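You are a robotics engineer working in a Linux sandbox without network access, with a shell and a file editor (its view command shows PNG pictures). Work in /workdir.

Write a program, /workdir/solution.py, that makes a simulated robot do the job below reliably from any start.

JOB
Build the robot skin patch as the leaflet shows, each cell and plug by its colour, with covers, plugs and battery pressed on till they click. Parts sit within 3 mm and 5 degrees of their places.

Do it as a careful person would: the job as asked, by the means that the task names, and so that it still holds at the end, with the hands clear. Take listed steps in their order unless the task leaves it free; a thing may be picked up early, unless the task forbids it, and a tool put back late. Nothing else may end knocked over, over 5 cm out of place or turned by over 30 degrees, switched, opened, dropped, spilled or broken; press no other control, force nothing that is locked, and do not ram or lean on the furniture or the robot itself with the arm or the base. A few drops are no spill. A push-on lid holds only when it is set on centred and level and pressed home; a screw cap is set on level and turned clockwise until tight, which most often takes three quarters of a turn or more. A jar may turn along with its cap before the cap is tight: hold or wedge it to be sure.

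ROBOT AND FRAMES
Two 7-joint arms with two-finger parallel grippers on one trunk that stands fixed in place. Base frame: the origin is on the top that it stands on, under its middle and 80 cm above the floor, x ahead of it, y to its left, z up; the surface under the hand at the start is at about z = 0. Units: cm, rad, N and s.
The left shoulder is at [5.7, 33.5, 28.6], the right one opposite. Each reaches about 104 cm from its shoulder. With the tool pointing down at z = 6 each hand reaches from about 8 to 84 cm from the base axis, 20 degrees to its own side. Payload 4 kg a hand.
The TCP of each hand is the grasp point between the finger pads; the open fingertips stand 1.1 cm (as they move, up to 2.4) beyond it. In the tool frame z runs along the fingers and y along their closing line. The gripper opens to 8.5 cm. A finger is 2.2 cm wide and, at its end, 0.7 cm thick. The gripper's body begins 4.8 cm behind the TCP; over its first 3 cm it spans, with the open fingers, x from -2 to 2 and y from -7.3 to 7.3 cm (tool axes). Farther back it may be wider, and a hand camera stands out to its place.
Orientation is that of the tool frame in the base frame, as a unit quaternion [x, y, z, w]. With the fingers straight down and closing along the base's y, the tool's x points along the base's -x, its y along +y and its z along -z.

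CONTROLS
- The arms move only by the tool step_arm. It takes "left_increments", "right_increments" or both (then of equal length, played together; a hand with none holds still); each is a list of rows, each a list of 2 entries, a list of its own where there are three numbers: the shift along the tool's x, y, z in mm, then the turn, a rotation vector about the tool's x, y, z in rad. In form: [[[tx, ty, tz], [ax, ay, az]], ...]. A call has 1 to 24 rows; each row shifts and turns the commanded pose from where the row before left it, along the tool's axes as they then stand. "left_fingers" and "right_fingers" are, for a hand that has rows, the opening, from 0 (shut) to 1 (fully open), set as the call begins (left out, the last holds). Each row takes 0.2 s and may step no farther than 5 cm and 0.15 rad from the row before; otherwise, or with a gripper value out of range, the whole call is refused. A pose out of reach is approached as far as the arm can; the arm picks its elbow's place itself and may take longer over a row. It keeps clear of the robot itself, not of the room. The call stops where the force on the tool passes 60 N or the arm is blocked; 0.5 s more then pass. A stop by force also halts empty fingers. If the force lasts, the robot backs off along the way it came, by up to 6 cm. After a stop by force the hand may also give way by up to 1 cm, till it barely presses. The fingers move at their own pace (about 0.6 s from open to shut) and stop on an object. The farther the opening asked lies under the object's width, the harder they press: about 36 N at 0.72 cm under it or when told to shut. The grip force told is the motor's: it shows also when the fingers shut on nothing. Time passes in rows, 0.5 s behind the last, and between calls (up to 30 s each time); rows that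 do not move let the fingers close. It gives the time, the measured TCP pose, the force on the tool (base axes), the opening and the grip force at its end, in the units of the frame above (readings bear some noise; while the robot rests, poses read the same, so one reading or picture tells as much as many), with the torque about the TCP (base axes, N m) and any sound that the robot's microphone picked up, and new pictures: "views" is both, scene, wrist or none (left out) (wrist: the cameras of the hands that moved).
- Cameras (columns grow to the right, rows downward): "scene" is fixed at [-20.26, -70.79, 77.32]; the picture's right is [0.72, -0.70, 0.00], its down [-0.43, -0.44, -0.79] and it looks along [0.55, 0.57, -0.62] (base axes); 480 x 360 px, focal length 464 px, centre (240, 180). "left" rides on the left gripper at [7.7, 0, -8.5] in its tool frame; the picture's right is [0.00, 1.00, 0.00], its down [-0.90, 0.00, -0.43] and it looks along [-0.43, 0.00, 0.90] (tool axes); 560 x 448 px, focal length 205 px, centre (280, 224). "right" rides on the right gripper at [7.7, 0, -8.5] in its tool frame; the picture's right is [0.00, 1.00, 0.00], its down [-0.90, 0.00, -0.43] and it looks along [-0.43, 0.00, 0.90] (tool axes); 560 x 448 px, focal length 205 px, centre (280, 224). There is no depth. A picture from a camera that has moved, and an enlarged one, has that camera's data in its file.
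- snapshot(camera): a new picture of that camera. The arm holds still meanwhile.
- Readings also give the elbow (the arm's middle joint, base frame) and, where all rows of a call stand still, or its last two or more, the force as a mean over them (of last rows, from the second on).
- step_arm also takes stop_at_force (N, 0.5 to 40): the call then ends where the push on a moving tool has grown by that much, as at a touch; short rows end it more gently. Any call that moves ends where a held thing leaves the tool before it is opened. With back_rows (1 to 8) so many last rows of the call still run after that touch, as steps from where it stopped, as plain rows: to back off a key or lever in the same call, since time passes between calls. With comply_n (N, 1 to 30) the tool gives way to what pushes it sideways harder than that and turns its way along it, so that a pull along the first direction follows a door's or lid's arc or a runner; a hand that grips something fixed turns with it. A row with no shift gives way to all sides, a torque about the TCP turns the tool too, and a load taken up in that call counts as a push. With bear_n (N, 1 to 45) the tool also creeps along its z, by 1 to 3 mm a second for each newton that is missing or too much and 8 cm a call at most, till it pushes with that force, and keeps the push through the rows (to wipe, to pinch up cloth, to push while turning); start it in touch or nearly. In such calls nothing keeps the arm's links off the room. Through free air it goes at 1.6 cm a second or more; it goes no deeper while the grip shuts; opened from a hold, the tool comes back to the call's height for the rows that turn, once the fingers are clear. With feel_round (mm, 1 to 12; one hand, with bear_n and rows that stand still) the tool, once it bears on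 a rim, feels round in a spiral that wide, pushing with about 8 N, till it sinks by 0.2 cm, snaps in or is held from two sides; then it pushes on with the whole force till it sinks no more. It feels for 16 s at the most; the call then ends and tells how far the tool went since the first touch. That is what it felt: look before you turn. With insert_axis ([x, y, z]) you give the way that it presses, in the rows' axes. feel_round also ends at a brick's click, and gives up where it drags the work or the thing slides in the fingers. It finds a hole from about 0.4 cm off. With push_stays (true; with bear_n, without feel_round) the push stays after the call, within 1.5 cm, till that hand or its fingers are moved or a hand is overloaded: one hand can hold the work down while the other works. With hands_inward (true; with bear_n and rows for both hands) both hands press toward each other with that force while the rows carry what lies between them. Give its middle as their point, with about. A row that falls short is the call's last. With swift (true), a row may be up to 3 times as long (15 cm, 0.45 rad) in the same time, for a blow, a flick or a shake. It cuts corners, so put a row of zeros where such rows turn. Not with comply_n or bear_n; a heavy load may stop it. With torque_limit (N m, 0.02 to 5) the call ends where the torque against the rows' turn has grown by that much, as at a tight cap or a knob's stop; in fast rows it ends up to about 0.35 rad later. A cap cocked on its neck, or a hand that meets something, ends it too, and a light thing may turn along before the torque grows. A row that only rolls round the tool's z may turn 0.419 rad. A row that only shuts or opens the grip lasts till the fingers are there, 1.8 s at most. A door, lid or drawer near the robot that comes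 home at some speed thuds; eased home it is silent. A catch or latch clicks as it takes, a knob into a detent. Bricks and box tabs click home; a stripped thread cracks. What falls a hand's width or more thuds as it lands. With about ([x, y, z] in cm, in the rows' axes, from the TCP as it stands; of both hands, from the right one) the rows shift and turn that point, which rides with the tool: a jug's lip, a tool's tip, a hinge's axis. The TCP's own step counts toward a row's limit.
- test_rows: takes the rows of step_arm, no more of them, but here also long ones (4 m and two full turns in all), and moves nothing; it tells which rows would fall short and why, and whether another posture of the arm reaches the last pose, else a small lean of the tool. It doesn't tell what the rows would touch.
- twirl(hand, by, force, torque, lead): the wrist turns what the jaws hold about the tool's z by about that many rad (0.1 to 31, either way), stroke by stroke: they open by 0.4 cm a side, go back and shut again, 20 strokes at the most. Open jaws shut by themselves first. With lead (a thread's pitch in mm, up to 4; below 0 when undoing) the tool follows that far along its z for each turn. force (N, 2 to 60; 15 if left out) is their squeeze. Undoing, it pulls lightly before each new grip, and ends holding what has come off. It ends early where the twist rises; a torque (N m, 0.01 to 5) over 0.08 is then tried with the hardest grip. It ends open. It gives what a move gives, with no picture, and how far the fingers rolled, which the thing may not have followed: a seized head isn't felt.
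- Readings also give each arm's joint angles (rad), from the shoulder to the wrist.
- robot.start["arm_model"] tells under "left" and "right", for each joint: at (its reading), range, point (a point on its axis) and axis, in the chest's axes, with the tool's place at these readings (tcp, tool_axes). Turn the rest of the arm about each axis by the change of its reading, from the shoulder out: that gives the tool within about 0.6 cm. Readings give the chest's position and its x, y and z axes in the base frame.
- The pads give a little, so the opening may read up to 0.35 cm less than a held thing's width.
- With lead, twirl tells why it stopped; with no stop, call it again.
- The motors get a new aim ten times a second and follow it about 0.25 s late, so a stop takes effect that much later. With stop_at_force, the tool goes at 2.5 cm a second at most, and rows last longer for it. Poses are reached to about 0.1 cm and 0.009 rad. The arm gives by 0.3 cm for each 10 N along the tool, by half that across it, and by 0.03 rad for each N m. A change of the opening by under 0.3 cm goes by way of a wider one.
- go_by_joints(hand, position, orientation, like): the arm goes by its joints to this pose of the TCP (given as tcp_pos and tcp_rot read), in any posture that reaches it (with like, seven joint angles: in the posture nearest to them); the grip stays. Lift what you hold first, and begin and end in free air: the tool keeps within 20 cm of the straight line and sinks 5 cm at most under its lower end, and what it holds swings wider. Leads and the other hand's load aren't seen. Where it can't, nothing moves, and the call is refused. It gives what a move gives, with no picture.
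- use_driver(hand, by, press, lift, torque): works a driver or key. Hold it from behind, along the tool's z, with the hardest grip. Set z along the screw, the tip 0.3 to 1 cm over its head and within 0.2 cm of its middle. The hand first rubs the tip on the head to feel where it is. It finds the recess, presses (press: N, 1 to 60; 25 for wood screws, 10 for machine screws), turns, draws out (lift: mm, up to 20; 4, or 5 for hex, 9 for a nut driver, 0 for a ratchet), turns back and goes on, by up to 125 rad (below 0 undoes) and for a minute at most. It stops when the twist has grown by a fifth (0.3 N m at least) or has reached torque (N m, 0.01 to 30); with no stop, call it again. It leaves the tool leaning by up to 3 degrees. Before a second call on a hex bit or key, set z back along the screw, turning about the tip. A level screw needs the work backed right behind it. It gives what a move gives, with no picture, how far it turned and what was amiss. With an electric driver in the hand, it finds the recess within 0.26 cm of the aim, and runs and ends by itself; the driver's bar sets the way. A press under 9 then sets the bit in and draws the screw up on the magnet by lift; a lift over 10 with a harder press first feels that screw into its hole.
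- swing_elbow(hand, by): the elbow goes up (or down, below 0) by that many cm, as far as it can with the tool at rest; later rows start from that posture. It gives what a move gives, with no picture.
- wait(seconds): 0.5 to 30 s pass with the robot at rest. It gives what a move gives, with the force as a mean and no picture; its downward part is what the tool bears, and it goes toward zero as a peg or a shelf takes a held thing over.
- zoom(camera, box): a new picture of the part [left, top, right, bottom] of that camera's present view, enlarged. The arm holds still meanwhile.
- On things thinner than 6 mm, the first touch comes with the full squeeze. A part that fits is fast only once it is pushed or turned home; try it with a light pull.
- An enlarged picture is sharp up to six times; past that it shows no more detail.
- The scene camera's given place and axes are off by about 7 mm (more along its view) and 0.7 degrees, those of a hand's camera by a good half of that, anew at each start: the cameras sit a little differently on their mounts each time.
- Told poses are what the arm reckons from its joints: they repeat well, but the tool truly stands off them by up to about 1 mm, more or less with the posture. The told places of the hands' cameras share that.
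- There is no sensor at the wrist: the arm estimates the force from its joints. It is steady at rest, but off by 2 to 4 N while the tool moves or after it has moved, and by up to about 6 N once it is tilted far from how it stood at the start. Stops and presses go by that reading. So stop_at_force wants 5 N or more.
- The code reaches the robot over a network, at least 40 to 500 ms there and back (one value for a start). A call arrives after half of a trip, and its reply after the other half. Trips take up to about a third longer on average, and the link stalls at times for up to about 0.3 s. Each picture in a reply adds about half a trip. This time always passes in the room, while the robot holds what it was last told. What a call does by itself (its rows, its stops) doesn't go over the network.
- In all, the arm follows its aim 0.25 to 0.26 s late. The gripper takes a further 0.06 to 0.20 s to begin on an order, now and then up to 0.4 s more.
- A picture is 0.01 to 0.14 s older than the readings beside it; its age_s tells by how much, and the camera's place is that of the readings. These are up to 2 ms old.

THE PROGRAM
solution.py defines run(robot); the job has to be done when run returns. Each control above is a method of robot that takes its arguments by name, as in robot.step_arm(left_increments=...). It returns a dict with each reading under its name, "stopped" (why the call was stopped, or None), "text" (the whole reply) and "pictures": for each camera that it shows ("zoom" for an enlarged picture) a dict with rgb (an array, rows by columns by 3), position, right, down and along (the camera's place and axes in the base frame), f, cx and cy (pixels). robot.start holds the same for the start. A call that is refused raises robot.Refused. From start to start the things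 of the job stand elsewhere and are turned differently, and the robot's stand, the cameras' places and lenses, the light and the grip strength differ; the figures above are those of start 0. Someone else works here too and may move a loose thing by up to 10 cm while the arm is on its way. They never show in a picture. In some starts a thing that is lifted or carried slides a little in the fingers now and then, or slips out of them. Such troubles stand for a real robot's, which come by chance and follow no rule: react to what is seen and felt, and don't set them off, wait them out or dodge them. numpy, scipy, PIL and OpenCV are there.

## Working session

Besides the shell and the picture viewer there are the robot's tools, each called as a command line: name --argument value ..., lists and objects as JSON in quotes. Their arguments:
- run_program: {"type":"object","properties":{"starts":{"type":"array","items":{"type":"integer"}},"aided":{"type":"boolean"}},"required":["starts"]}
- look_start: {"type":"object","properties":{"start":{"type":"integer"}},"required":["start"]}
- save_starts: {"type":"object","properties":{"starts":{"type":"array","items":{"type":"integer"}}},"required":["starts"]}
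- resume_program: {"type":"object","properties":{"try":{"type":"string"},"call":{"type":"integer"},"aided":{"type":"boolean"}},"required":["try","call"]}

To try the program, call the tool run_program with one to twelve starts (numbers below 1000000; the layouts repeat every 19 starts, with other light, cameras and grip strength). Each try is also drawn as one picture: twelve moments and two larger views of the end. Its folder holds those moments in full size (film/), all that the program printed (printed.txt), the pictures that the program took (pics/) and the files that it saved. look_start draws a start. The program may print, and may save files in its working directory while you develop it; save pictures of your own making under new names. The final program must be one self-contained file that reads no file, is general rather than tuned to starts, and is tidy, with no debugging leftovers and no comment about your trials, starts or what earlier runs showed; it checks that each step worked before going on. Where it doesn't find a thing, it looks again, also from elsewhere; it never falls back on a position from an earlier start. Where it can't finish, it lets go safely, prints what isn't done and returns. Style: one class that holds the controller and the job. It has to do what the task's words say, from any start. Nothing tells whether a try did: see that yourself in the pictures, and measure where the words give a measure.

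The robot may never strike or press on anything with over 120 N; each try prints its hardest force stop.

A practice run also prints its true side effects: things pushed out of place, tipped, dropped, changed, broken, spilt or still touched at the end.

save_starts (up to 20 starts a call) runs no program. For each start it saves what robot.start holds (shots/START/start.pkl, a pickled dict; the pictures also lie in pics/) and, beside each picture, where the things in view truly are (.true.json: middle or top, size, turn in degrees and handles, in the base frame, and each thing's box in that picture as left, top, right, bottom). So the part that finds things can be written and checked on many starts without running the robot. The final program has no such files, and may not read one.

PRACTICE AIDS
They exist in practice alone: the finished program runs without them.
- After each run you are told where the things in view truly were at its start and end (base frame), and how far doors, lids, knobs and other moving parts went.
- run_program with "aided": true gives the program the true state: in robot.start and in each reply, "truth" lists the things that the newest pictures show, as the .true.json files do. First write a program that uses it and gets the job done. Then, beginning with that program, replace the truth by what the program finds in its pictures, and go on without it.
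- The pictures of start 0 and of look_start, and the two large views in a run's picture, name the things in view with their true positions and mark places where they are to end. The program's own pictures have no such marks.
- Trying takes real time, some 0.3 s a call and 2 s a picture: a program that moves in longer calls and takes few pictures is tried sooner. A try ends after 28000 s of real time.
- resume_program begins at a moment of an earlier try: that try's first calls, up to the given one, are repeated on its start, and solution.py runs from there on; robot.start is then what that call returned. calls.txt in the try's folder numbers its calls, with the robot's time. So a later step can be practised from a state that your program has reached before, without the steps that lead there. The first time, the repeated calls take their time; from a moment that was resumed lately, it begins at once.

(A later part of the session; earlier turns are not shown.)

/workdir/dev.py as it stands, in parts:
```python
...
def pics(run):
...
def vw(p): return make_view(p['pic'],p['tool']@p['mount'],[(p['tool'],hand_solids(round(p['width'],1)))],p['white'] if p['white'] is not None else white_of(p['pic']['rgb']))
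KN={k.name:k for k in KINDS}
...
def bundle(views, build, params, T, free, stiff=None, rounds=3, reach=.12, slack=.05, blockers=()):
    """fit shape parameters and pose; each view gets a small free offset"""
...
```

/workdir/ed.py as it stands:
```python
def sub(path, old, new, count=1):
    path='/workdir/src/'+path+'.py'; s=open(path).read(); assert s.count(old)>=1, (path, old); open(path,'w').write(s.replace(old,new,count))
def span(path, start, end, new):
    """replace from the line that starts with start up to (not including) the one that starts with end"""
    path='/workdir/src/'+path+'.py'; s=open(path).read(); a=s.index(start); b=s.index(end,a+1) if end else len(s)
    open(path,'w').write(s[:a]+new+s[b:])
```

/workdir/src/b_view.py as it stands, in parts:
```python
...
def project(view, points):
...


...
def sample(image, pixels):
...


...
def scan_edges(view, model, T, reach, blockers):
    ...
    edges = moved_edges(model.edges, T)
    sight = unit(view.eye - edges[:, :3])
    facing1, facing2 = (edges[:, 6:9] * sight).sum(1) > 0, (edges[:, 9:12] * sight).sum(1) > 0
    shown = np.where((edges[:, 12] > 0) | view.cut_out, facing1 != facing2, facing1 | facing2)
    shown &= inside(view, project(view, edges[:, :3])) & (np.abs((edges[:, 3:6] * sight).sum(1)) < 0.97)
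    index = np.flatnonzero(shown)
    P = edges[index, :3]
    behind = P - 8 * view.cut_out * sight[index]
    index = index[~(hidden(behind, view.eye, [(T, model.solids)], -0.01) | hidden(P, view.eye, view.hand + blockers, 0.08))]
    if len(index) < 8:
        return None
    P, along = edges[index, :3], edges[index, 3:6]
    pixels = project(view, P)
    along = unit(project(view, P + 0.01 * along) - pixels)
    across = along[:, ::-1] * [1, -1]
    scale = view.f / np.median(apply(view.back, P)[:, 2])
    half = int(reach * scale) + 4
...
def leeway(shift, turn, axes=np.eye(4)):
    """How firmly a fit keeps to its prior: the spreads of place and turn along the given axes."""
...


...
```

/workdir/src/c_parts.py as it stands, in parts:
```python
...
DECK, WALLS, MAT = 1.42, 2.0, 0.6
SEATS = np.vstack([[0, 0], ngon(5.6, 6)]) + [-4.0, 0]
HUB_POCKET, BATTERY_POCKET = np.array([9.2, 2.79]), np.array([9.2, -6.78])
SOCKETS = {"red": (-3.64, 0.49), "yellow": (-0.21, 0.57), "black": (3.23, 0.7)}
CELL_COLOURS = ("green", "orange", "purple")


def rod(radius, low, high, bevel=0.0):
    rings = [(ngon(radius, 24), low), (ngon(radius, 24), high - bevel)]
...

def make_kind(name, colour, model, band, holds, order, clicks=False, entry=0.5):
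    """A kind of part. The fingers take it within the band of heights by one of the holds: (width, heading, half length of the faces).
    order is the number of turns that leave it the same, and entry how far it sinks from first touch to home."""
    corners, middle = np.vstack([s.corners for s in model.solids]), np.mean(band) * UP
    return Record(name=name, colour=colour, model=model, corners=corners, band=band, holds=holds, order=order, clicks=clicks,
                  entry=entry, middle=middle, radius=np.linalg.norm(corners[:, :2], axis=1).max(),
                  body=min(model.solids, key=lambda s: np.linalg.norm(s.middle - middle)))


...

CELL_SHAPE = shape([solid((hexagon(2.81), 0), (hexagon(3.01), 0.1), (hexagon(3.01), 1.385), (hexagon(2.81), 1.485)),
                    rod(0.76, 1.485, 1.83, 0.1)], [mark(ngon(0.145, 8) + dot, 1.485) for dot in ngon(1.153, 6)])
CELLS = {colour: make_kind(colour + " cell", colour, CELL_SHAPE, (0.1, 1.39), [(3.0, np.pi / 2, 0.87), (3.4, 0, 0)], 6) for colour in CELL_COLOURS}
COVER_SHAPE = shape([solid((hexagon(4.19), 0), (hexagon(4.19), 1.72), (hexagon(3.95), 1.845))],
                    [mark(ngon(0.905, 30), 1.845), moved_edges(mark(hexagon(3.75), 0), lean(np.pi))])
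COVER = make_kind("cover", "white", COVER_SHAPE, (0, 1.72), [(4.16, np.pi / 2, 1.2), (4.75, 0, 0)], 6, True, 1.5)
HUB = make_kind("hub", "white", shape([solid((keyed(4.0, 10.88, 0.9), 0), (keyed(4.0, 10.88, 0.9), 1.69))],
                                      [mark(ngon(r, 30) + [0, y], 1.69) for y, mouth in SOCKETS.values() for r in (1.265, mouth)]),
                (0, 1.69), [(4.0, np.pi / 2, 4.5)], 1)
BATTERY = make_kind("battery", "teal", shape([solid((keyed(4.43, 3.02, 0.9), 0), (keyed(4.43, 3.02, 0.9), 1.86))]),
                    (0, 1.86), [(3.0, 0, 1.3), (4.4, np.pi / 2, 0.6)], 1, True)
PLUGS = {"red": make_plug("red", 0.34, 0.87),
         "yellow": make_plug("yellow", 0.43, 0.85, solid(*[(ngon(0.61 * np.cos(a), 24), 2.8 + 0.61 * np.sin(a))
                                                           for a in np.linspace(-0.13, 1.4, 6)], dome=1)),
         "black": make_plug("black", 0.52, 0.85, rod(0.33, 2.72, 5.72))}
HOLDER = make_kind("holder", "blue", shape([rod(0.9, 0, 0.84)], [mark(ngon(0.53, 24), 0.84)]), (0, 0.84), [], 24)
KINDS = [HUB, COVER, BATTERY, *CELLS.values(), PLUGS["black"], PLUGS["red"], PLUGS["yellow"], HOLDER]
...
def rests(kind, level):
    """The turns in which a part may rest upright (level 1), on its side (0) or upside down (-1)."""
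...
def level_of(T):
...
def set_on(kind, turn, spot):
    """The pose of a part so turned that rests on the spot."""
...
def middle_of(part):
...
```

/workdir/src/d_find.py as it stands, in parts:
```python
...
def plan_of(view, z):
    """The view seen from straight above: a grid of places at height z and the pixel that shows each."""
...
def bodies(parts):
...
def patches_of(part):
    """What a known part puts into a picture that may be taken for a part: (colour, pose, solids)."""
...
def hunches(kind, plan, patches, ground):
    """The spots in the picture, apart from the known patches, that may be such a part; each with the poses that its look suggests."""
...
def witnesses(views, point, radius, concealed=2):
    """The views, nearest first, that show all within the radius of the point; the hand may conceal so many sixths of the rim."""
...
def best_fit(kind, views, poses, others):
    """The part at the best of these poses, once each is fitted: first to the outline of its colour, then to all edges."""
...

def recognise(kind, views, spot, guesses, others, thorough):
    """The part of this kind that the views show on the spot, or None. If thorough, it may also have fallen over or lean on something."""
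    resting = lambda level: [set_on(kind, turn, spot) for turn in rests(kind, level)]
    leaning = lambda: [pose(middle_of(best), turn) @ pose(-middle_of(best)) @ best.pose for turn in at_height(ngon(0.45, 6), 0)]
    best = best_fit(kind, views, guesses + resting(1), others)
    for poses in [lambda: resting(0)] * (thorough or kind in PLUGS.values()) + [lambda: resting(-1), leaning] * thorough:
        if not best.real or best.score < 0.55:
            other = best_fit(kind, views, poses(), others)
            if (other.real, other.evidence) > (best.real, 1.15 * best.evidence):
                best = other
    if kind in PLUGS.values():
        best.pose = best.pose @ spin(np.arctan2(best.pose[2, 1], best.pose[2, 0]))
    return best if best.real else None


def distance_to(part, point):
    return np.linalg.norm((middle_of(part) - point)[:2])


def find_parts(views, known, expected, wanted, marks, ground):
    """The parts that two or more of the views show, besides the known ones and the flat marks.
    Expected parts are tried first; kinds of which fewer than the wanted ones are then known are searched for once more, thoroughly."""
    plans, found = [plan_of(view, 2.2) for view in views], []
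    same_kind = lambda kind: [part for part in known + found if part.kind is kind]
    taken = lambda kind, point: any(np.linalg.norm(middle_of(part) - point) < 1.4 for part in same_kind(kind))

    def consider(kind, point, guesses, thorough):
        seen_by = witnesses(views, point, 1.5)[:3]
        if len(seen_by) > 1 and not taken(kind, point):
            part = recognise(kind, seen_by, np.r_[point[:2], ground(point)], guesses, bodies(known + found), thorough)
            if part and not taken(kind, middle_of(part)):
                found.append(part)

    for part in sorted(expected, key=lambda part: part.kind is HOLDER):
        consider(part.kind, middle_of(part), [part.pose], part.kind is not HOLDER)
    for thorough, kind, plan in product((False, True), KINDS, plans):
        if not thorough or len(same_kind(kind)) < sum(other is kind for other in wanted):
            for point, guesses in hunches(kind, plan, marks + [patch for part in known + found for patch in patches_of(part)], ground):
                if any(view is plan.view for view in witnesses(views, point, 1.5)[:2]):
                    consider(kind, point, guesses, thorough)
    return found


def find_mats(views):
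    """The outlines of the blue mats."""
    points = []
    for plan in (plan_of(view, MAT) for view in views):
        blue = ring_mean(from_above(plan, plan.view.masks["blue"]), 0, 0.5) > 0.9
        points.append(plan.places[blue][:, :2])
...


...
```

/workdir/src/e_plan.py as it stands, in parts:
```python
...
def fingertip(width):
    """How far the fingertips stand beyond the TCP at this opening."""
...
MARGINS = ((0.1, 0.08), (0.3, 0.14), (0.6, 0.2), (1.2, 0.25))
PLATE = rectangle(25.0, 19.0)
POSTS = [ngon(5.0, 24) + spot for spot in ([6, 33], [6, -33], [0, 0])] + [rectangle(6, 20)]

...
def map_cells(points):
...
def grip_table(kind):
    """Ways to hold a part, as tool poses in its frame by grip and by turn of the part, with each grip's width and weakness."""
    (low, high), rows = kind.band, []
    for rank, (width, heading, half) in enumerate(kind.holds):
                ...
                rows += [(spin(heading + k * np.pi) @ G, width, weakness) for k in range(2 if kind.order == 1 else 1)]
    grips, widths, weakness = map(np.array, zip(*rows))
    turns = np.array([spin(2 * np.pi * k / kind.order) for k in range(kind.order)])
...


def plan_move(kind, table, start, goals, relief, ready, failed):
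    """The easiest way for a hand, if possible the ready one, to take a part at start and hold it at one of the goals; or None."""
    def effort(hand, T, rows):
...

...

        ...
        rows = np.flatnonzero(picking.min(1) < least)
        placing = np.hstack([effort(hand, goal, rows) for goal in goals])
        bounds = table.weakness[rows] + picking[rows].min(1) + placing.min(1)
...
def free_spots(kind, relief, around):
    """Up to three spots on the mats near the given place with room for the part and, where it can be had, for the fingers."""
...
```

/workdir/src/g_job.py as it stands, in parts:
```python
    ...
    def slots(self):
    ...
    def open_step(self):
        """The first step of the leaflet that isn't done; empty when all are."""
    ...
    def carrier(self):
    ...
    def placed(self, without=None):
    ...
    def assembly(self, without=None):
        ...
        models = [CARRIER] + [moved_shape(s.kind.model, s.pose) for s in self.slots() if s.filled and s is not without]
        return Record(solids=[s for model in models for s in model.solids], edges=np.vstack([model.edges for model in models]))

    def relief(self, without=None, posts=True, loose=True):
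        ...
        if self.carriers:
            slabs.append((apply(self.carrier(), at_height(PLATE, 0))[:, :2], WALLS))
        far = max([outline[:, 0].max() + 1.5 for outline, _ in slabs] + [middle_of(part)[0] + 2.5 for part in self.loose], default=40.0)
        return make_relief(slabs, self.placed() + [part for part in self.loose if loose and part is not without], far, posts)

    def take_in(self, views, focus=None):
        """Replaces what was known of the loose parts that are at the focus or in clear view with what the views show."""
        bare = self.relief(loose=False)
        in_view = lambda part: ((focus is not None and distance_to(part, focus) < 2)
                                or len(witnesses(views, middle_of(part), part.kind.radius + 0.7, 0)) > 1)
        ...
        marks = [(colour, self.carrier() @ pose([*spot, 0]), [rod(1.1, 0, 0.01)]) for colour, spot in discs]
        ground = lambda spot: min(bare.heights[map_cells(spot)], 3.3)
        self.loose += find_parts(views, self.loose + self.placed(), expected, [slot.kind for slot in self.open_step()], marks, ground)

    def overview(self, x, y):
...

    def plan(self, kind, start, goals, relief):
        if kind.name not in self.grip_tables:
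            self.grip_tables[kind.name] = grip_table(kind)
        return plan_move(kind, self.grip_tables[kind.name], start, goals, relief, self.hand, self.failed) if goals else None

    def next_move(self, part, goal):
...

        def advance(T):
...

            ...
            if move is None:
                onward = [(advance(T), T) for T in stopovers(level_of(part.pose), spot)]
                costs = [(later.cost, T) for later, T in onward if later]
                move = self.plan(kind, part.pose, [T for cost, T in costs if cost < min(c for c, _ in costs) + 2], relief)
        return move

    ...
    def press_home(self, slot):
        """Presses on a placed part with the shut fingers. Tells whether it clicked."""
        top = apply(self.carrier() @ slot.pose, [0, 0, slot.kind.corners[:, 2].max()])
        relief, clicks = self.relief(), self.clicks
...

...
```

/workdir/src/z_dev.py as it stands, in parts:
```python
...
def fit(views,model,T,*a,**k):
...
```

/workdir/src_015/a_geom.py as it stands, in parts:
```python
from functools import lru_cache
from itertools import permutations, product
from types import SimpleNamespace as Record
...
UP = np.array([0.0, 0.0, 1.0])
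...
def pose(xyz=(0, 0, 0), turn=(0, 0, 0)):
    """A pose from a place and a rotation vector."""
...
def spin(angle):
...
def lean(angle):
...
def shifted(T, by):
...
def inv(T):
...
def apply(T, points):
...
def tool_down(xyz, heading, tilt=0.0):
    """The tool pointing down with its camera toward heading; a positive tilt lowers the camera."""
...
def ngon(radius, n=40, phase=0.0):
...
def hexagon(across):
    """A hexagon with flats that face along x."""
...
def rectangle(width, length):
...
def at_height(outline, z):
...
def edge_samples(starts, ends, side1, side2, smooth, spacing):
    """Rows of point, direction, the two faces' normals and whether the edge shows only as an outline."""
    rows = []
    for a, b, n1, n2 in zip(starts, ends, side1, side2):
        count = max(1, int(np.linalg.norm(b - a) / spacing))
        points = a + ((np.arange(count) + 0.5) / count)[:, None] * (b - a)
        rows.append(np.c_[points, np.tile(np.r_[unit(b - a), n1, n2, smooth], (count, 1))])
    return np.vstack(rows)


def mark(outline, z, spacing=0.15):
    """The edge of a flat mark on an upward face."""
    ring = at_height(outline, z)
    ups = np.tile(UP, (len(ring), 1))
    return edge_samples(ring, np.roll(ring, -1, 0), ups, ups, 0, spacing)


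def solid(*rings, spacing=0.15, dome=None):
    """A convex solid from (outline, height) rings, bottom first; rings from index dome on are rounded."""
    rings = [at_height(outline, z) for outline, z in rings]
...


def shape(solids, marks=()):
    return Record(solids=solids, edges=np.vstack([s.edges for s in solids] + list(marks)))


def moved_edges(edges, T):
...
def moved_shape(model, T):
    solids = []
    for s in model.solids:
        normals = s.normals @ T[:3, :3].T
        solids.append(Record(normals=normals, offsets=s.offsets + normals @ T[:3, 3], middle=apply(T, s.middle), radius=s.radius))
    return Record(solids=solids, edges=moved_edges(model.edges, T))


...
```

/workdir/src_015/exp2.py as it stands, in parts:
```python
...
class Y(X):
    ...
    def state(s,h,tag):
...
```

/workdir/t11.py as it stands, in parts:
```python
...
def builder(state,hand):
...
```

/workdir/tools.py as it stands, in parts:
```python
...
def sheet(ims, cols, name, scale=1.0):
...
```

View /workdir/v.png

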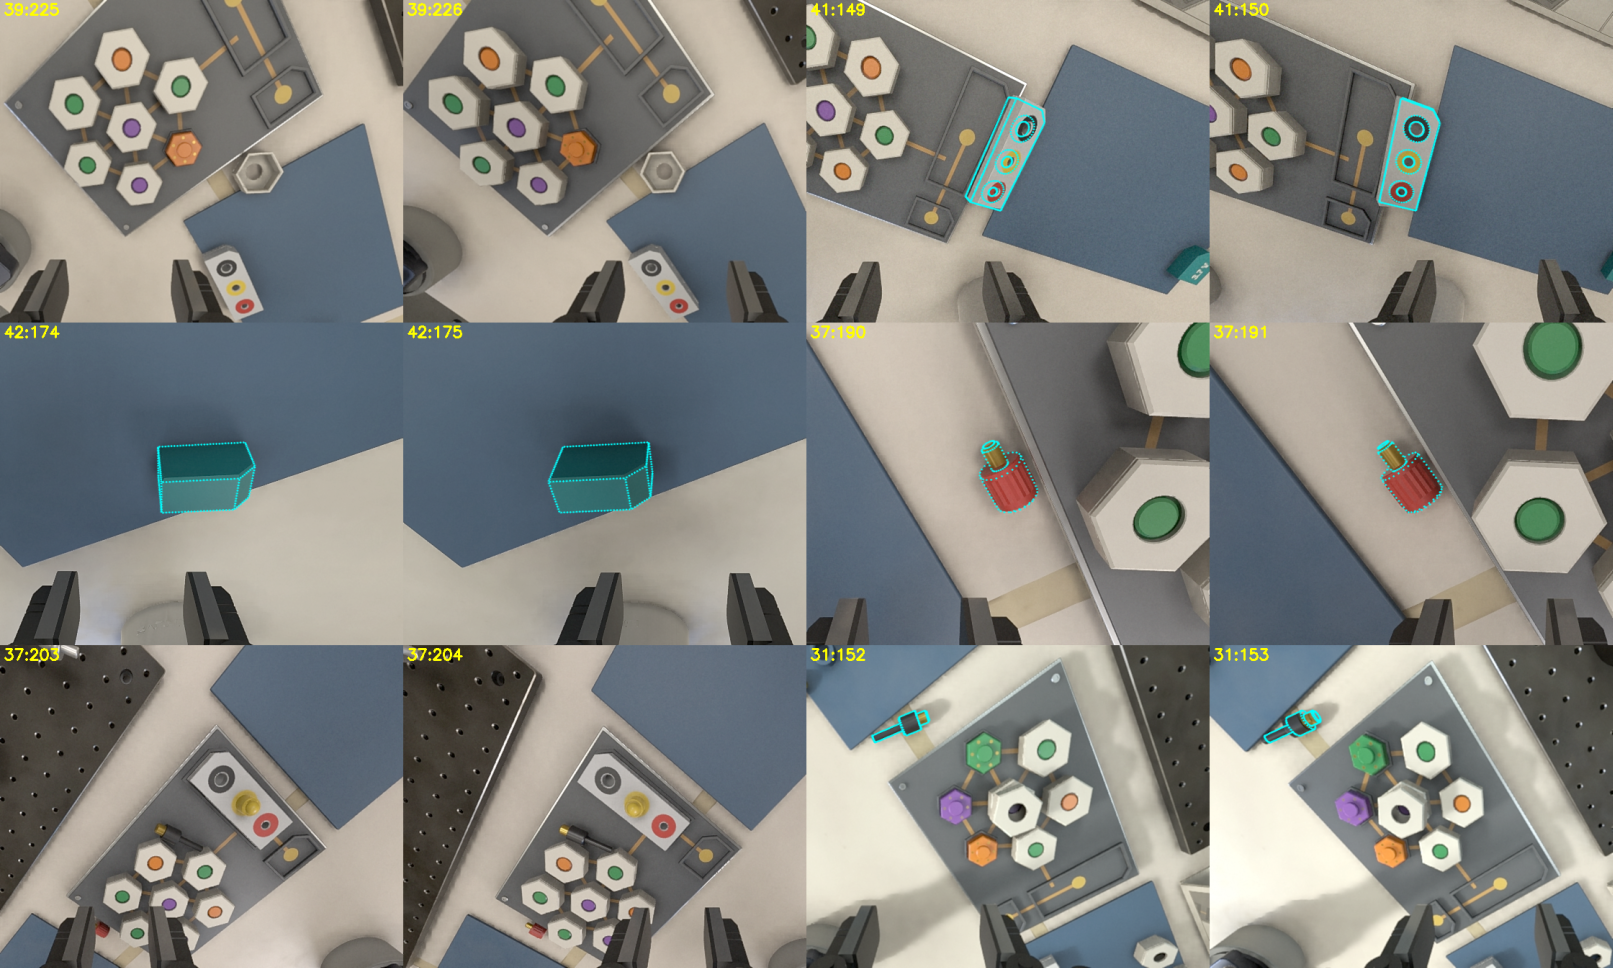

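```bash
cd /workdir && for d in runs/01[0-6]_*; do [ -f $d/log.txt ] || continue; awk -v r=$(basename $d) '/^== /{h=$2" "$3} /^    c.* [lr] t/{last=$0} /left the to/{print r, h, $4, $5,$6,$7, $(NF-9), $(NF-8),$(NF-7)}' $d/log.txt; done; ls -d runs/01[0-6]_* | wc -l
```

```text
014_start16 battery [9.2, 14 [31.15, -17.72, 11.5] row 1 (right
015_start20 cover [-6.8, 24 [27.62, -17.53, 7.84] row 15 (right
015_start24 cover [-9.6, 19 [34.29, -16.45, 8.43] row 16 (right
016_start32 green cell 3 [36.69, 1.62, 5.99] row 1 (left
016_start33 purple cell 13 [22.67, -1.04, 9.33] row 13 (left
016_start33 orange cell 18 [26.01, -0.6, 8.7] row 16 (left
016_start33 cover [-1.2, 3 [42.36, -6.39, 4.68] row 3 (right
016_start34 cover [-1.2, 17 [26.48, -21.43, 8.29] row 12 (right
016_start36 cover [-1.2, 15 [32.3, -11.08, 7.84] row 9 (right
016_start38 purple cell 19 [23.15, 9.4, 9.53] row 1 (left
016_start39 cover [-1.2, 15 [25.97, -7.31, 9.59] row 15 (right
016_start39 cover [-1.2, 2 [25.33, -4.33, 10.53] row 2 (right
016_start41 cover [-1.2, 6 [27.25, -26.57, 7.6] row 6 (right
48
```

```bash
cd /workdir && cat t11.py | head -40; cat tools.py | head -30
```

```text
import sys,time
from dev import *
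exec(srcs('f_ctrl','g_job'))
def builder(state,hand):
    b=SkinPatchBuilder.__new__(SkinPatchBuilder); b.hand=hand; b.carriers={hand:state['carrier']}; b.mats=state['mats']; b.failed=[]; b.grip_tables={}
    b.steps=[[Record(kind=KN[n],pose=T,filled=f) for n,T,f in state['slots']]]; b.loose=[Record(kind=KN[n],pose=T,score=s) for n,T,s in state['loose']]
    return b
if __name__=='__main__':
    P=pickle.load(open('runs/014_start9/pics.pkl','rb')); S=[p['state'] for p in P if 'state' in p]
    b=builder(S[5],'left'); rng=np.random.default_rng(int(sys.argv[1]))
    for name in sys.argv[2:]:
        k=KN[name]; slot=[s for s in b.slots() if s.kind is k][-1]; goal=b.carrier()@slot.pose
        for level in (1,0,-1):
            spot=free_spots(k,b.relief(),rng.uniform([18,-45],[40,45]))[0]; R=rests(k,level)
            part=Record(kind=k,pose=set_on(k,spin(rng.uniform(0,7))@R[rng.integers(len(R))],spot),score=.5); out=[]
            for i in range(5):
                t=time.time(); m=b.next_move(part,goal)
                if not m: out.append(f'NONE({time.time()-t:.0f}s)'); break
                out.append(f"{m.hand[0]} c{m.cost:.1f} w{m.width} tilts {np.degrees(np.arccos(-m.pick[2,2])):.0f}/{np.degrees(np.arccos(-m.place[2,2])):.0f} >{level_of(m.goal)} ({time.time()-t:.0f}s)")
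                if m.goal is goal: break
                part.pose=m.goal
            print(name,level,spot[:2],' | '.join(out),flush=True)
import pickle, json, numpy as np, cv2
from PIL import Image
def load(i): return pickle.load(open(f'/workdir/shots/{i}/start.pkl','rb'))
def sheet(ims, cols, name, scale=1.0):
    h=max(i.shape[0] for i in ims); w=max(i.shape[1] for i in ims)
    rows=(len(ims)+cols-1)//cols
    S=np.zeros((rows*h,cols*w,3),np.uint8)
    for k,i in enumerate(ims):
        S[k//cols*h:k//cols*h+i.shape[0],k%cols*w:k%cols*w+i.shape[1]]=i
    if scale!=1: S=cv2.resize(S,None,fx=scale,fy=scale,interpolation=cv2.INTER_AREA if scale<1 else cv2.INTER_CUBIC)
    Image.fromarray(S).save(name)
import glob
def survey(i):
    return pickle.load(open(sorted(glob.glob(f'/workdir/runs/00[456]_start{i}/survey.pkl'))[-1],'rb'))
def proj(pic, P):
    d = np.asarray(P, float) - pic['position']
    z = d @ pic['along']
    return np.stack([pic['cx'] + pic['f'] * (d @ pic['right']) / z, pic['cy'] + pic['f'] * (d @ pic['down']) / z], -1)
def ortho(pic, c, yaw, z, w, h, k, grid=1):
    X, Y = np.meshgrid((np.arange(int(w*k))+.5)/k - w/2, h/2-(np.arange(int(h*k))+.5)/k)
    P = np.stack([c[0]+np.cos(yaw)*X-np.sin(yaw)*Y, c[1]+np.sin(yaw)*X+np.cos(yaw)*Y, np.full_like(X,z)],-1)
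    uv = (proj(pic,P)-.5).astype(np.float32)
    im = cv2.remap(pic['rgb'], uv[...,0], uv[...,1], cv2.INTER_CUBIC)
    if grid:
        for x in np.arange(-int(w/2),int(w/2)+1,grid):
            for y in np.arange(-int(h/2),int(h/2)+1,grid):
                cv2.circle(im,(int((x+w/2)*k),int((h/2-y)*k)),1 if x and y else 2,(0,255,255),-1)
    return im
def loadpic(path):
    p = {k:(np.array(v) if isinstance(v,list) else v) for k,v in json.load(open(path+'.json')).items()}
```

```bash
cd /workdir && cp -r src src_016 && cat > e1.py <<'E'
from ed import *
sub('a_geom','''def shape(solids, marks=()):
    return Record(solids=solids, edges=np.vstack([s.edges for s in solids] + list(marks)))
''','''def shell(inner, outer, height):
    """The walls between two outlines."""
    quads = np.stack([inner, outer, np.roll(outer, -1, 0), np.roll(inner, -1, 0)], 1)
    return [solid((quad, 0), (quad, height), spacing=9) for quad in quads]


def shape(solids, marks=(), walls=None):
    """A model of solids and marks. In a hollow one, the walls and not the solids hide its own edges."""
    return Record(solids=solids, walls=walls or solids, edges=np.vstack([s.edges for s in solids] + list(marks)))
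''')
sub('a_geom','''    solids = []
    for s in model.solids:
        normals = s.normals @ T[:3, :3].T
        solids.append(Record(normals=normals, offsets=s.offsets + normals @ T[:3, 3], middle=apply(T, s.middle), radius=s.radius))
    return Record(solids=solids, edges=moved_edges(model.edges, T))
''','''    solids = []
    for s in model.solids:
        normals = s.normals @ T[:3, :3].T
        solids.append(Record(normals=normals, offsets=s.offsets + normals @ T[:3, 3], middle=apply(T, s.middle), radius=s.radius))
    return Record(solids=solids, edges=moved_edges(model.edges, T))
''')
sub('b_view','[(T, model.solids)], -0.01)','[(T, model.walls)], -0.01)')
sub('g_job','''        return Record(solids=[s for model in models for s in model.solids], edges=np.vstack([model.edges for model in models]))''',
'''        return Record(walls=[s for model in models for s in model.solids], edges=np.vstack([model.edges for model in models]))''')
E
python e1.py; cat > t20.py <<'E'
from dev import *
P=pics('016_start35')
def build(inner,z,r):
    return shape([solid((hexagon(4.19), 0), (hexagon(4.19), 1.72), (hexagon(3.95), 1.845))],[moved_edges(mark(hexagon(inner), 0), lean(np.pi)),moved_edges(mark(ngon(r,30), -z), lean(np.pi))],shell(hexagon(3.9),hexagon(4.19),1.72))
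f=max([f for f in P[87]['fits'] if f[2]=='cover'],key=lambda f:f[1])
T=f[0]@pose([0,0,1.845])@lean(np.pi)
vs=[vw(P[i]) for i in (85,86,87)]
for z in (1.55,1.7,1.845):
    p,T2,off=bundle(vs,build,dict(inner=3.9,z=z,r=.905),T,['inner','z','r']); print(p,T2[:3,3],off.round(2).ravel())
    print([round(fit([v],build(**p),T2,.3,leeway(.3,.05))[1],2) for v in vs])
E
OMP_NUM_THREADS=1 python t20.py; grep -n "assembly(" src/*.py
```

```text
{'inner': np.float64(3.8887665954109853), 'z': np.float64(1.5890607046754348), 'r': np.float64(0.9062314907238592)} [ 25.97035111 -25.46837126   2.33500682] [ 0.01 -0.   -0.04 -0.06  0.02  0.    0.05 -0.02  0.04]
[np.float64(0.7), np.float64(0.69), np.float64(0.68)]
{'inner': np.float64(3.8887632716368064), 'z': np.float64(1.5889050458109544), 'r': np.float64(0.9061964263359619)} [ 25.97041842 -25.46827182   2.33517169] [ 0.01 -0.   -0.04 -0.06  0.02  0.    0.05 -0.02  0.04]
[np.float64(0.7), np.float64(0.69), np.float64(0.68)]
{'inner': np.float64(3.8891346490167242), 'z': np.float64(1.5891483500535486), 'r': np.float64(0.9062069524182205)} [ 25.97031908 -25.46835892   2.33496475] [ 0.01 -0.   -0.04 -0.06  0.02  0.    0.05 -0.02  0.04]
[np.float64(0.7), np.float64(0.69), np.float64(0.68)]
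src/g_job.py:17:    def assembly(self, without=None):
src/g_job.py:51:            model, views = self.assembly(), []
src/g_job.py:116:        carrier, score = fit([view], self.assembly(slot), self.carrier(), 0.35, level, blockers + bodies(self.loose))
```

```bash
cd /workdir && cat > e2.py <<'E'
from ed import *
sub('c_parts','''                    [mark(ngon(0.905, 30), 1.845), moved_edges(mark(hexagon(3.75), 0), lean(np.pi))])''',
'''                    [mark(ngon(0.905, 30), 1.845), underside(ngon(0.905, 30), 1.59), underside(hexagon(3.89), 0)],
                    shell(hexagon(3.9), hexagon(4.19), 1.72))''')
sub('a_geom','''def solid(*rings''','''def underside(outline, z):
    """The edge of a flat mark on a downward face."""
    return moved_edges(mark(outline, -z), lean(np.pi))


def solid(*rings''')
E
python e2.py; cat > t21.py <<'E'
from t11 import *
P=pics('016_start42'); st=P[175]['state']; b=builder(st,'right'); part=[p for p in b.loose if p.kind is BATTERY][0]
print(part.pose.round(2)); goal=b.carrier()@b.slots()[-1].pose
rel=b.relief(without=part); spots=free_spots(BATTERY,rel,np.array([30.,-30])); print(spots)
for sp in spots:
    print([None if (m:=b.plan(BATTERY,part.pose,[set_on(BATTERY,t,sp) for t in rests(BATTERY,l)],rel)) is None else round(m.cost,1) for l in (1,0,-1)])
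    print([None if (m:=b.plan(BATTERY,set_on(BATTERY,t,sp),[set_on(BATTERY,u,sp) for u in rests(BATTERY,1)],rel)) is None else (round(m.cost,1),m.width) for t in rests(BATTERY,0)[:24]])
# plan view of the carrier
P=pics('016_start41'); v=vw(P[2]); C=P[8]['state']['carrier'] if 'state' in P[8] else [p for p in P if 'state' in p][0]['state']['carrier']
k=36; X,Y=np.meshgrid(np.arange(-13.5,13.5,1/k),np.arange(10.5,-10.5,-1/k)); G=apply(C,np.stack([X,Y,0*X+.58],-1))
im=np.clip(255*(sample(v.tones,project(v,G))/255)**.6,0,255).astype(np.uint8)
for o in [hexagon(3.9)+s for s in SEATS]+[rectangle(4.9,11.8)+HUB_POCKET,rectangle(5.3,3.9)+BATTERY_POCKET,PLATE]:
    cv2.polylines(im,[np.int32((o*[1,-1]+[13.5,10.5])*k)],True,(0,255,255),1)
sheet([im],1,'v.png',1)
E
OMP_NUM_THREADS=1 python t21.py
```

```text
[[-2.600e-01 -1.000e-02 -9.700e-01  2.381e+01]
 [-9.700e-01  1.000e-02  2.600e-01 -3.892e+01]
 [ 0.000e+00  1.000e+00 -1.000e-02  2.040e+00]
 [ 0.000e+00  0.000e+00  0.000e+00  1.000e+00]]
[array([ 30. , -30. ,   0.6]), array([ 22.5, -30. ,   0.6]), array([ 30. , -37.5,   0.6])]
[None, np.float64(3.9), None]
[None, None, None, None, (np.float64(4.6), np.float64(3.0)), (np.float64(7.9), np.float64(4.4)), (np.float64(4.6), np.float64(3.0)), (np.float64(7.9), np.float64(4.4)), (np.float64(4.5), np.float64(3.0)), (np.float64(8.0), np.float64(4.4)), (np.float64(4.5), np.float64(3.0)), (np.float64(8.0), np.float64(4.4)), (np.float64(5.0), np.float64(3.0)), (np.float64(8.4), np.float64(4.4)), (np.float64(5.0), np.float64(3.0)), (np.float64(8.4), np.float64(4.4)), (np.float64(5.0), np.float64(3.0)), (np.float64(8.1), np.float64(4.4)), (np.float64(5.0), np.float64(3.0)), (np.float64(8.1), np.float64(4.4)), None, None, None, None]
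[None, np.float64(3.9), None]
[(np.float64(7.2), np.float64(3.0)), (np.float64(11.6), np.float64(4.4)), (np.float64(7.2), np.float64(3.0)), (np.float64(11.6), np.float64(4.4)), (np.float64(4.3), np.float64(3.0)), (np.float64(7.5), np.float64(4.4)), (np.float64(4.3), np.float64(3.0)), (np.float64(7.5), np.float64(4.4)), (np.float64(4.3), np.float64(3.0)), (np.float64(7.6), np.float64(4.4)), (np.float64(4.3), np.float64(3.0)), (np.float64(7.6), np.float64(4.4)), (np.float64(4.7), np.float64(3.0)), (np.float64(7.9), np.float64(4.4)), (np.float64(4.7), np.float64(3.0)), (np.float64(7.9), np.float64(4.4)), None, None, None, None, None, None, None, None]
[None, np.float64(3.9), None]
[None, None, None, None, None, None, None, None, (np.float64(4.4), np.float64(3.0)), (np.float64(7.6), np.float64(4.4)), (np.float64(4.4), np.float64(3.0)), (np.float64(7.6), np.float64(4.4)), (np.float64(5.0), np.float64(3.0)), (np.float64(8.2), np.float64(4.4)), (np.float64(5.0), np.float64(3.0)), (np.float64(8.2), np.float64(4.4)), (np.float64(5.2), np.float64(3.0)), (np.float64(8.5), np.float64(4.4)), (np.float64(5.2), np.float64(3.0)), (np.float64(8.5), np.float64(4.4)), None, None, None, None]
```

View /workdir/v.png

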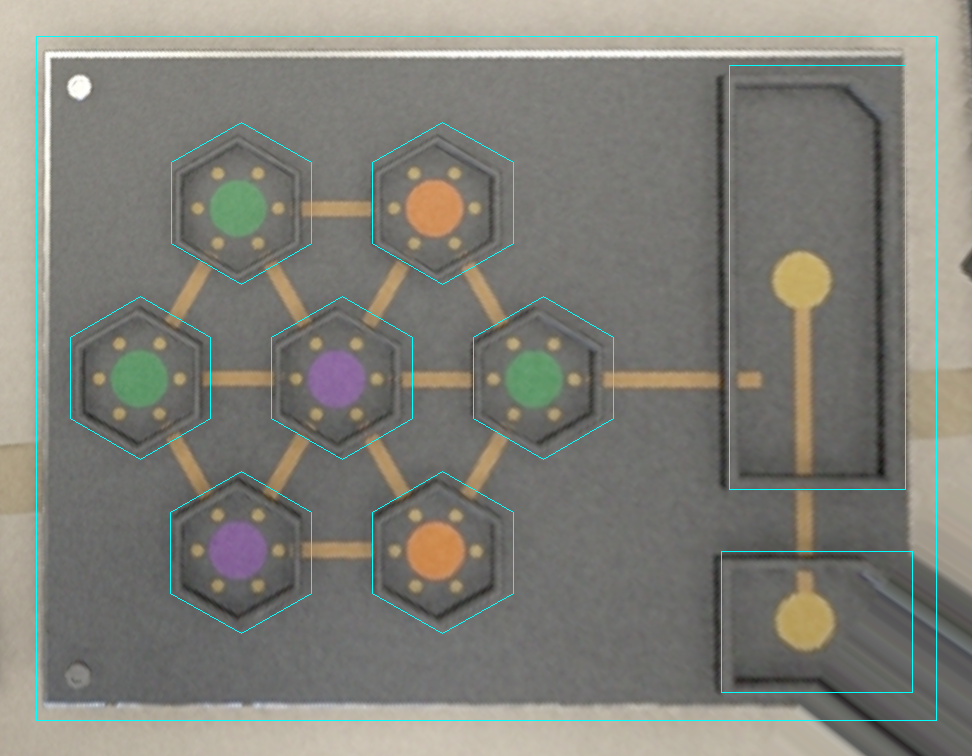

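```bash
cd /workdir && cat > e3.py <<'E'
from ed import *
# holds
span('c_parts','def make_kind','CELL_SHAPE =','''def side_hold(width, heading, length, low, high):
    """A pair of upright faces for the fingers, this far apart, this long and between these heights."""
    return Record(width=width, frame=pose([0, 0, (low + high) / 2], [0, 0, heading]), size=(length, high - low), pitches=np.arange(-19, 21) * np.pi / 20)


def end_hold(length):
    """The two ends of a round part."""
    return Record(width=length, frame=pose([0, 0, length / 2], [np.pi / 2, 0, 0]), size=(0, 0.6), pitches=[0])


def make_kind(name, colour, model, holds, order, clicks=False, entry=0.5):
    """A kind of part, with the ways to hold it, the best first.
    order is the number of turns that leave it the same, and entry how far it sinks from first touch to home."""
    corners, middle = np.vstack([s.corners for s in model.solids]), holds[0].frame[:3, 3]
    return Record(name=name, colour=colour, model=model, corners=corners, holds=holds, order=order, clicks=clicks,
                  entry=entry, middle=middle, radius=np.linalg.norm(corners[:, :2], axis=1).max(), height=corners[:, 2].max(),
                  body=min(model.solids, key=lambda s: np.linalg.norm(s.middle - middle)))


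def make_plug(colour, pin, radius, *top):
    solids = [solid((ngon(pin - 0.1, 24), 0), (ngon(pin, 24), 0.1), (ngon(pin, 24), 1.0)), rod(radius, 1.0, 2.72, 0.1), *top]
    holds = [side_hold(1.7, 0, 0, 1.0, 2.62), end_hold(solids[-1].corners[:, 2].max())]
    return make_kind(colour + " plug", colour, shape(solids), holds, 24, True, 1.0)


''')
sub('c_parts','''CELLS = {colour: make_kind(colour + " cell", colour, CELL_SHAPE, (0.1, 1.39), [(3.0, np.pi / 2, 0.87), (3.4, 0, 0)], 6) for colour in CELL_COLOURS}''',
'''CELL_HOLDS = [side_hold(3.0, np.pi / 2, 1.74, 0.1, 1.39), side_hold(3.4, 0, 0, 0.1, 1.39)]
CELLS = {colour: make_kind(colour + " cell", colour, CELL_SHAPE, CELL_HOLDS, 6) for colour in CELL_COLOURS}''')
sub('c_parts','(0, 1.72), [(4.16, np.pi / 2, 1.2), (4.75, 0, 0)], 6','[side_hold(4.16, np.pi / 2, 2.4, 0, 1.72), side_hold(4.75, 0, 0, 0, 1.72)], 6')
sub('c_parts','(0, 1.69), [(4.0, np.pi / 2, 4.5)], 1)','[side_hold(4.0, np.pi / 2, 9.0, 0, 1.69)], 1)')
sub('c_parts','(0, 1.86), [(3.0, 0, 1.3), (4.4, np.pi / 2, 0.6)], 1','[side_hold(3.0, 0, 2.6, 0, 1.86), side_hold(4.4, np.pi / 2, 1.2, 0, 1.86)], 1')
sub('c_parts','(0, 0.84), [], 24)','[side_hold(1.8, 0, 0, 0, 0.84)], 24)')
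span('e_plan','    (low, high), rows = kind.band, []','    grips, widths, weakness','''    rows = []
    for rank, hold in enumerate(kind.holds):
        (length, height), tip = hold.size, fingertip(hold.width)
        xs, zs = np.meshgrid(np.linspace(-length / 2, length / 2, 1 + int(length / 0.1)), np.linspace(-height / 2, height / 2, 18))
        face = np.c_[xs.ravel(), 0 * xs.ravel(), zs.ravel()]
        scale = height * (length / 1.8 if length else 1) / len(face)
        alongs = (0, -1.5, 1.5, -3, 3) if length > 8 else (0,)
        flips = (0,) if kind.order > 1 and hold.frame[2, 2] > 0.5 else (0, np.pi)
        for pitch, depth, side, along in product(hold.pitches, np.arange(-0.6, 0.75, 0.1), (0, -0.35, 0.35, -0.7, 0.7), alongs):
            G = tool_down([along, 0, 0], 0, pitch) @ pose([side, 0, depth - tip])
            x, _, z = apply(inv(G), face).T
            weights = np.clip(np.minimum(1.1 - np.abs(x), tip - z) / 0.4, 0, 1)
            if weights.sum() * scale > 0.22:
                off_middle = abs(np.average(face[:, 0], weights=weights)) / max(length / 4, 1) + 0.3 * abs(side)
                weakness = 0.5 / min(weights.sum() * scale, 1.1) + off_middle + 3 * rank
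                rows += [(hold.frame @ spin(flip) @ G, hold.width, weakness) for flip in flips]
''')
# dues
sub('e_plan','''def plan_move(kind, table, start, goals, relief, ready, failed):
    """The easiest way for a hand, if possible the ready one, to take a part at start and hold it at one of the goals; or None."""''',
'''def plan_move(kind, table, start, goals, dues, relief, ready, failed):
    """The easiest way for a hand, if possible the ready one, to take a part at start and hold it at one of the goals; or None.
    Each goal costs its due besides."""''')
sub('e_plan','placing = np.hstack([effort(hand, goal, rows) for goal in goals])','placing = np.hstack([effort(hand, goal, rows) + due for goal, due in zip(goals, dues)])')
sub('g_job','''    def plan(self, kind, start, goals, relief):''','''    def plan(self, kind, start, goals, relief, dues=repeat(0)):''')
sub('g_job','start, goals, relief, self.hand, self.failed) if goals','start, goals, dues, relief, self.hand, self.failed) if goals')
sub('a_geom','import permutations, product','import permutations, product, repeat')
sub('g_job','''                onward = [(advance(T), T) for T in stopovers(level_of(part.pose), spot)]
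                costs = [(later.cost, T) for later, T in onward if later]
                move = self.plan(kind, part.pose, [T for cost, T in costs if cost < min(c for c, _ in costs) + 2], relief)
''','''                onward = [(T, later.cost) for T in stopovers(level_of(part.pose), spot) if (later := advance(T))]
                move = self.plan(kind, part.pose, [T for T, _ in onward], relief, [cost / 2 for _, cost in onward])
''')
sub('g_job','slot.kind.corners[:, 2].max()','slot.kind.height')
# relief
sub('e_plan','''PLATE = rectangle(25.0, 19.0)
''','')
sub('c_parts','''CELL_COLOURS = ("green", "orange", "purple")
''','''CELL_COLOURS = ("green", "orange", "purple")
PLATE = rectangle(24.3, 18.3)
POCKETS = [hexagon(3.85) + seat for seat in SEATS] + [rectangle(4.9, 11.8) + HUB_POCKET, rectangle(5.3, 3.9) + BATTERY_POCKET]
''')
sub('g_job','''            slabs.append((apply(self.carrier(), at_height(PLATE, 0))[:, :2], WALLS))
''','''            slabs += [(apply(self.carrier(), at_height(outline, 0))[:, :2], height) for outline, height in [(PLATE, DECK), *zip(POCKETS, repeat(WALLS))]]
''')
E
python e3.py; sed -n 1,200p src/c_parts.py | grep -n "band" ; grep -n "band" src/[d-g]*.py; OMP_NUM_THREADS=1 python t11.py 1 "red plug" "black plug" battery cover "green cell"
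```

```text
red plug 1 [30.  40.5] l c0.5 w1.7 tilts 9/9 >1 (0s)
red plug 0 [ 24. -21.] l c2.6 w1.7 tilts 0/0 >0 (1s) | l c2.5 w1.7 tilts 36/54 >1 (0s)
red plug -1 [24. 27.] r c6.1 w1.7 tilts 27/63 >0 (0s) | l c3.0 w1.7 tilts 45/45 >1 (0s)
black plug 1 [33.  40.5] l c0.5 w1.7 tilts 9/9 >1 (0s)
black plug 0 [33.  40.5] l c2.8 w1.7 tilts 45/45 >1 (0s)
black plug -1 [31.5 40.5] r c4.8 w1.7 tilts 45/45 >0 (0s) | l c2.8 w1.7 tilts 45/45 >1 (0s)
battery 1 [31.5 37.5] l c1.2 w3.0 tilts 18/18 >1 (1s)
battery 0 [34.5 40.5] l c7.0 w4.4 tilts 54/36 >1 (0s) | l c1.2 w3.0 tilts 9/9 >1 (0s)
battery -1 [ 25.5 -21. ] l c4.0 w3.0 tilts 27/63 >0 (0s) | l c2.4 w3.0 tilts 0/0 >0 (2s) | l c2.7 w3.0 tilts 45/45 >1 (0s) | l c1.4 w3.0 tilts 0/0 >1 (0s)
cover 1 [ 30.  -37.5] l c2.1 w4.16 tilts 9/9 >1 (1s)
cover 0 [33.  37.5] l c5.3 w4.16 tilts 52/45 >1 (0s)
cover -1 [ 24. -18.] l c4.3 w4.16 tilts 45/52 >0 (0s) | l c5.6 w4.16 tilts 30/30 >0 (1s) | l c4.9 w4.16 tilts 59/36 >1 (0s)
green cell 1 [31.5 36. ] l c2.3 w3.0 tilts 9/9 >1 (1s)
green cell 0 [ 24. -21.] l c5.6 w3.0 tilts 31/31 >0 (1s) | l c6.1 w3.4 tilts 36/54 >1 (0s) | l c1.6 w3.0 tilts 0/0 >1 (0s)
green cell -1 [ 33. -39.] l c6.3 w3.4 tilts 36/54 >0 (0s) | r c6.9 w3.0 tilts 30/30 >0 (1s) | l c6.3 w3.4 tilts 36/54 >1 (0s) | l c3.1 w3.0 tilts 9/9 >1 (0s)
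```

```bash
cd /workdir && cat > e4.py <<'E'
from ed import *
sub('e_plan','+ off_middle + 3 * rank','+ off_middle + 0.05 * depth + 3 * rank')
span('d_find','def recognise(','def distance_to','''def recognise(kind, views, spot, guesses, others, ground, thorough):
    """The part of this kind that the views show on the spot, or None. If thorough, it may also have fallen over or lean on something."""
    def with_landed(poses):
        rises = [(ground(points) - points[:, 2]).max() for points in (apply(T, kind.model.edges[:, :3]) for T in poses)]
        return poses + [shifted(T, rise * UP) for T, rise in zip(poses, rises) if thorough and abs(rise) > 0.5]

    resting = lambda level: with_landed([set_on(kind, turn, np.r_[spot[:2], ground(spot)]) for turn in rests(kind, level)])
    leaning = lambda: with_landed([pose(middle_of(best), turn) @ pose(-middle_of(best)) @ best.pose for turn in at_height(ngon(0.45, 6), 0)])
    best = best_fit(kind, views, guesses + resting(1), others)
    for poses in [lambda: resting(0)] * (thorough or kind in PLUGS.values()) + [lambda: resting(-1), leaning] * thorough:
        if not best.real or best.score < 0.55:
            other = best_fit(kind, views, poses(), others)
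            if (other.real, other.evidence) > (best.real, 1.15 * best.evidence):
                best = other
    if kind in PLUGS.values():
        best.pose = best.pose @ spin(np.arctan2(best.pose[2, 1], best.pose[2, 0]))
    elif thorough:
        other = best_fit(kind, views, [best.pose @ pose(kind.height * UP, turn) for turn in np.pi * np.eye(3)[:2]], others)
        if DEBUG: DEBUG.append((kind.name, level_of(best.pose), best.real, best.score, best.evidence, other.score, other.evidence))
        best = max(best, other, key=lambda part: (part.real, part.evidence))
    return best if best.real else None


DEBUG=[]
''')
span('d_find','def find_parts(','def find_mats','''def find_parts(views, known, expected, wanted, niches, marks, ground):
    """The parts that two or more of the views show, besides the known ones and the flat marks. Expected parts are tried first.
    Kinds of which fewer than the wanted ones are then known are searched for once more: in their niches, and thoroughly."""
    plans, found = [plan_of(view, 2.2) for view in views], []
    same_kind = lambda kind: [part for part in known + found if part.kind is kind]
    short = lambda kind: len(same_kind(kind)) < sum(other is kind for other in wanted)
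    taken = lambda kind, point: any(np.linalg.norm(middle_of(part) - point) < 1.4 for part in same_kind(kind))

    def consider(kind, point, guesses, thorough):
        seen_by = witnesses(views, point, 1.5)[:3]
        if len(seen_by) > 1 and not taken(kind, point):
            part = recognise(kind, seen_by, point, guesses, bodies(known + found), ground, thorough)
            if part and not taken(kind, middle_of(part)):
                found.append(part)

    def scan(kind, thorough):
        for plan in plans:
            if not thorough or short(kind):
                for point, guesses in hunches(kind, plan, marks + [patch for part in known + found for patch in patches_of(part)], ground):
                    if any(view is plan.view for view in witnesses(views, point, 1.5)[:2]):
                        consider(kind, point, guesses, thorough)

    for part in sorted(expected, key=lambda part: part.kind is HOLDER):
        consider(part.kind, middle_of(part), [part.pose], part.kind is not HOLDER)
    for kind in KINDS:
        scan(kind, False)
    for part in niches:
        if short(part.kind) or FORCE:
            consider(part.kind, middle_of(part), [part.pose], False)
    for kind in KINDS:
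        scan(kind, True)
    return found


FORCE=False
''')
sub('g_job','''        bare = self.relief(loose=False)
''','''        bare, step = self.relief(posts=False, loose=False), self.open_step()
''')
sub('g_job','''        ground = lambda spot: min(bare.heights[map_cells(spot)], 3.3)
        self.loose += find_parts(views, self.loose + self.placed(), expected, [slot.kind for slot in self.open_step()], marks, ground)
''','''        ground = lambda points: np.minimum(bare.heights[map_cells(points)], 3.3)
        niches = [Record(kind=kind, pose=shifted(self.carrier() @ slot.pose, UP * slot.filled * slot.kind.height))
                  for kind in KINDS if any(slot.kind is kind for slot in step) for slot in step]
        self.loose += find_parts(views, self.loose + self.placed(), expected, [slot.kind for slot in step], niches, marks, ground)
''')
E
python e4.py
python - <<'E'
import re
s=open('/workdir/t11.py').read()
s=s.replace("b.steps=[[Record(kind=KN[n],pose=T,filled=f) for n,T,f in state['slots']]];","S=[Record(kind=KN[n],pose=T,filled=f) for n,T,f in state['slots']]; b.steps=[S[:7],S[7:14],S[14:15],S[15:18],S[18:]];")
open('/workdir/t11.py','w').write(s)
E
time OMP_NUM_THREADS=1 python rp.py -a 016_start39:226 016_start41:146,148,150 016_start37:204 016_start31:153 016_start32:163,186,188,201 016_start35:84,86
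```

```text
016_start39 226 42s 
016_start39 n=1 cpu 42 max 42
016_start41 146 19s hub [ 25.  -26.8   0.2] t11 s0.37
016_start41 148 24s hub [ 25.2 -26.4   1.8] t31 s0.66; holder [ 16.5 -22.5   2.4] t0 s0.26
016_start41 150 16s hub [ 25.1 -26.4   1. ] t13 s0.40
016_start41 n=3 cpu 58 max 24
016_start37 204 62s 
016_start37 n=1 cpu 62 max 62
016_start31 153 24s black plug [26.8 16.   0.2] t89 s0.52; cover [30.9  4.1  4.3] t1 s0.43
016_start31 n=1 cpu 24 max 24
016_start32 163 20s black plug [24.7 11.4  2. ] t0 s0.49; cover [31.5 -0.6  2.4] t1 s0.54
016_start32 186 26s cover [ 38.2 -37.    1.5] t0 s0.58; cover [ 30.4 -17.9   1.9] t34 s0.56
016_start32 188 27s cover [ 30.4 -17.9   1.9] t145 s0.58
016_start32 201 21s cover [ 30.1 -24.1   1.6] t0 s0.59
016_start32 n=4 cpu 95 max 27
016_start35 84 20s cover [ 33.3 -37.    1.4] t1 s0.51; cover [ 34.8 -30.    1.4] t2 s0.47; cover [ 25.7 -30.1   1.4] t1 s0.50; cover [ 26.  -25.4   1.5] t1 s0.47
016_start35 86 8s cover [ 25.6 -30.1   1.4] t0 s0.55; cover [ 26.  -25.4   1.5] t179 s0.52
016_start35 n=2 cpu 28 max 20
real	3m0.688s
user	5m14.667s
sys	0m0.443s
```

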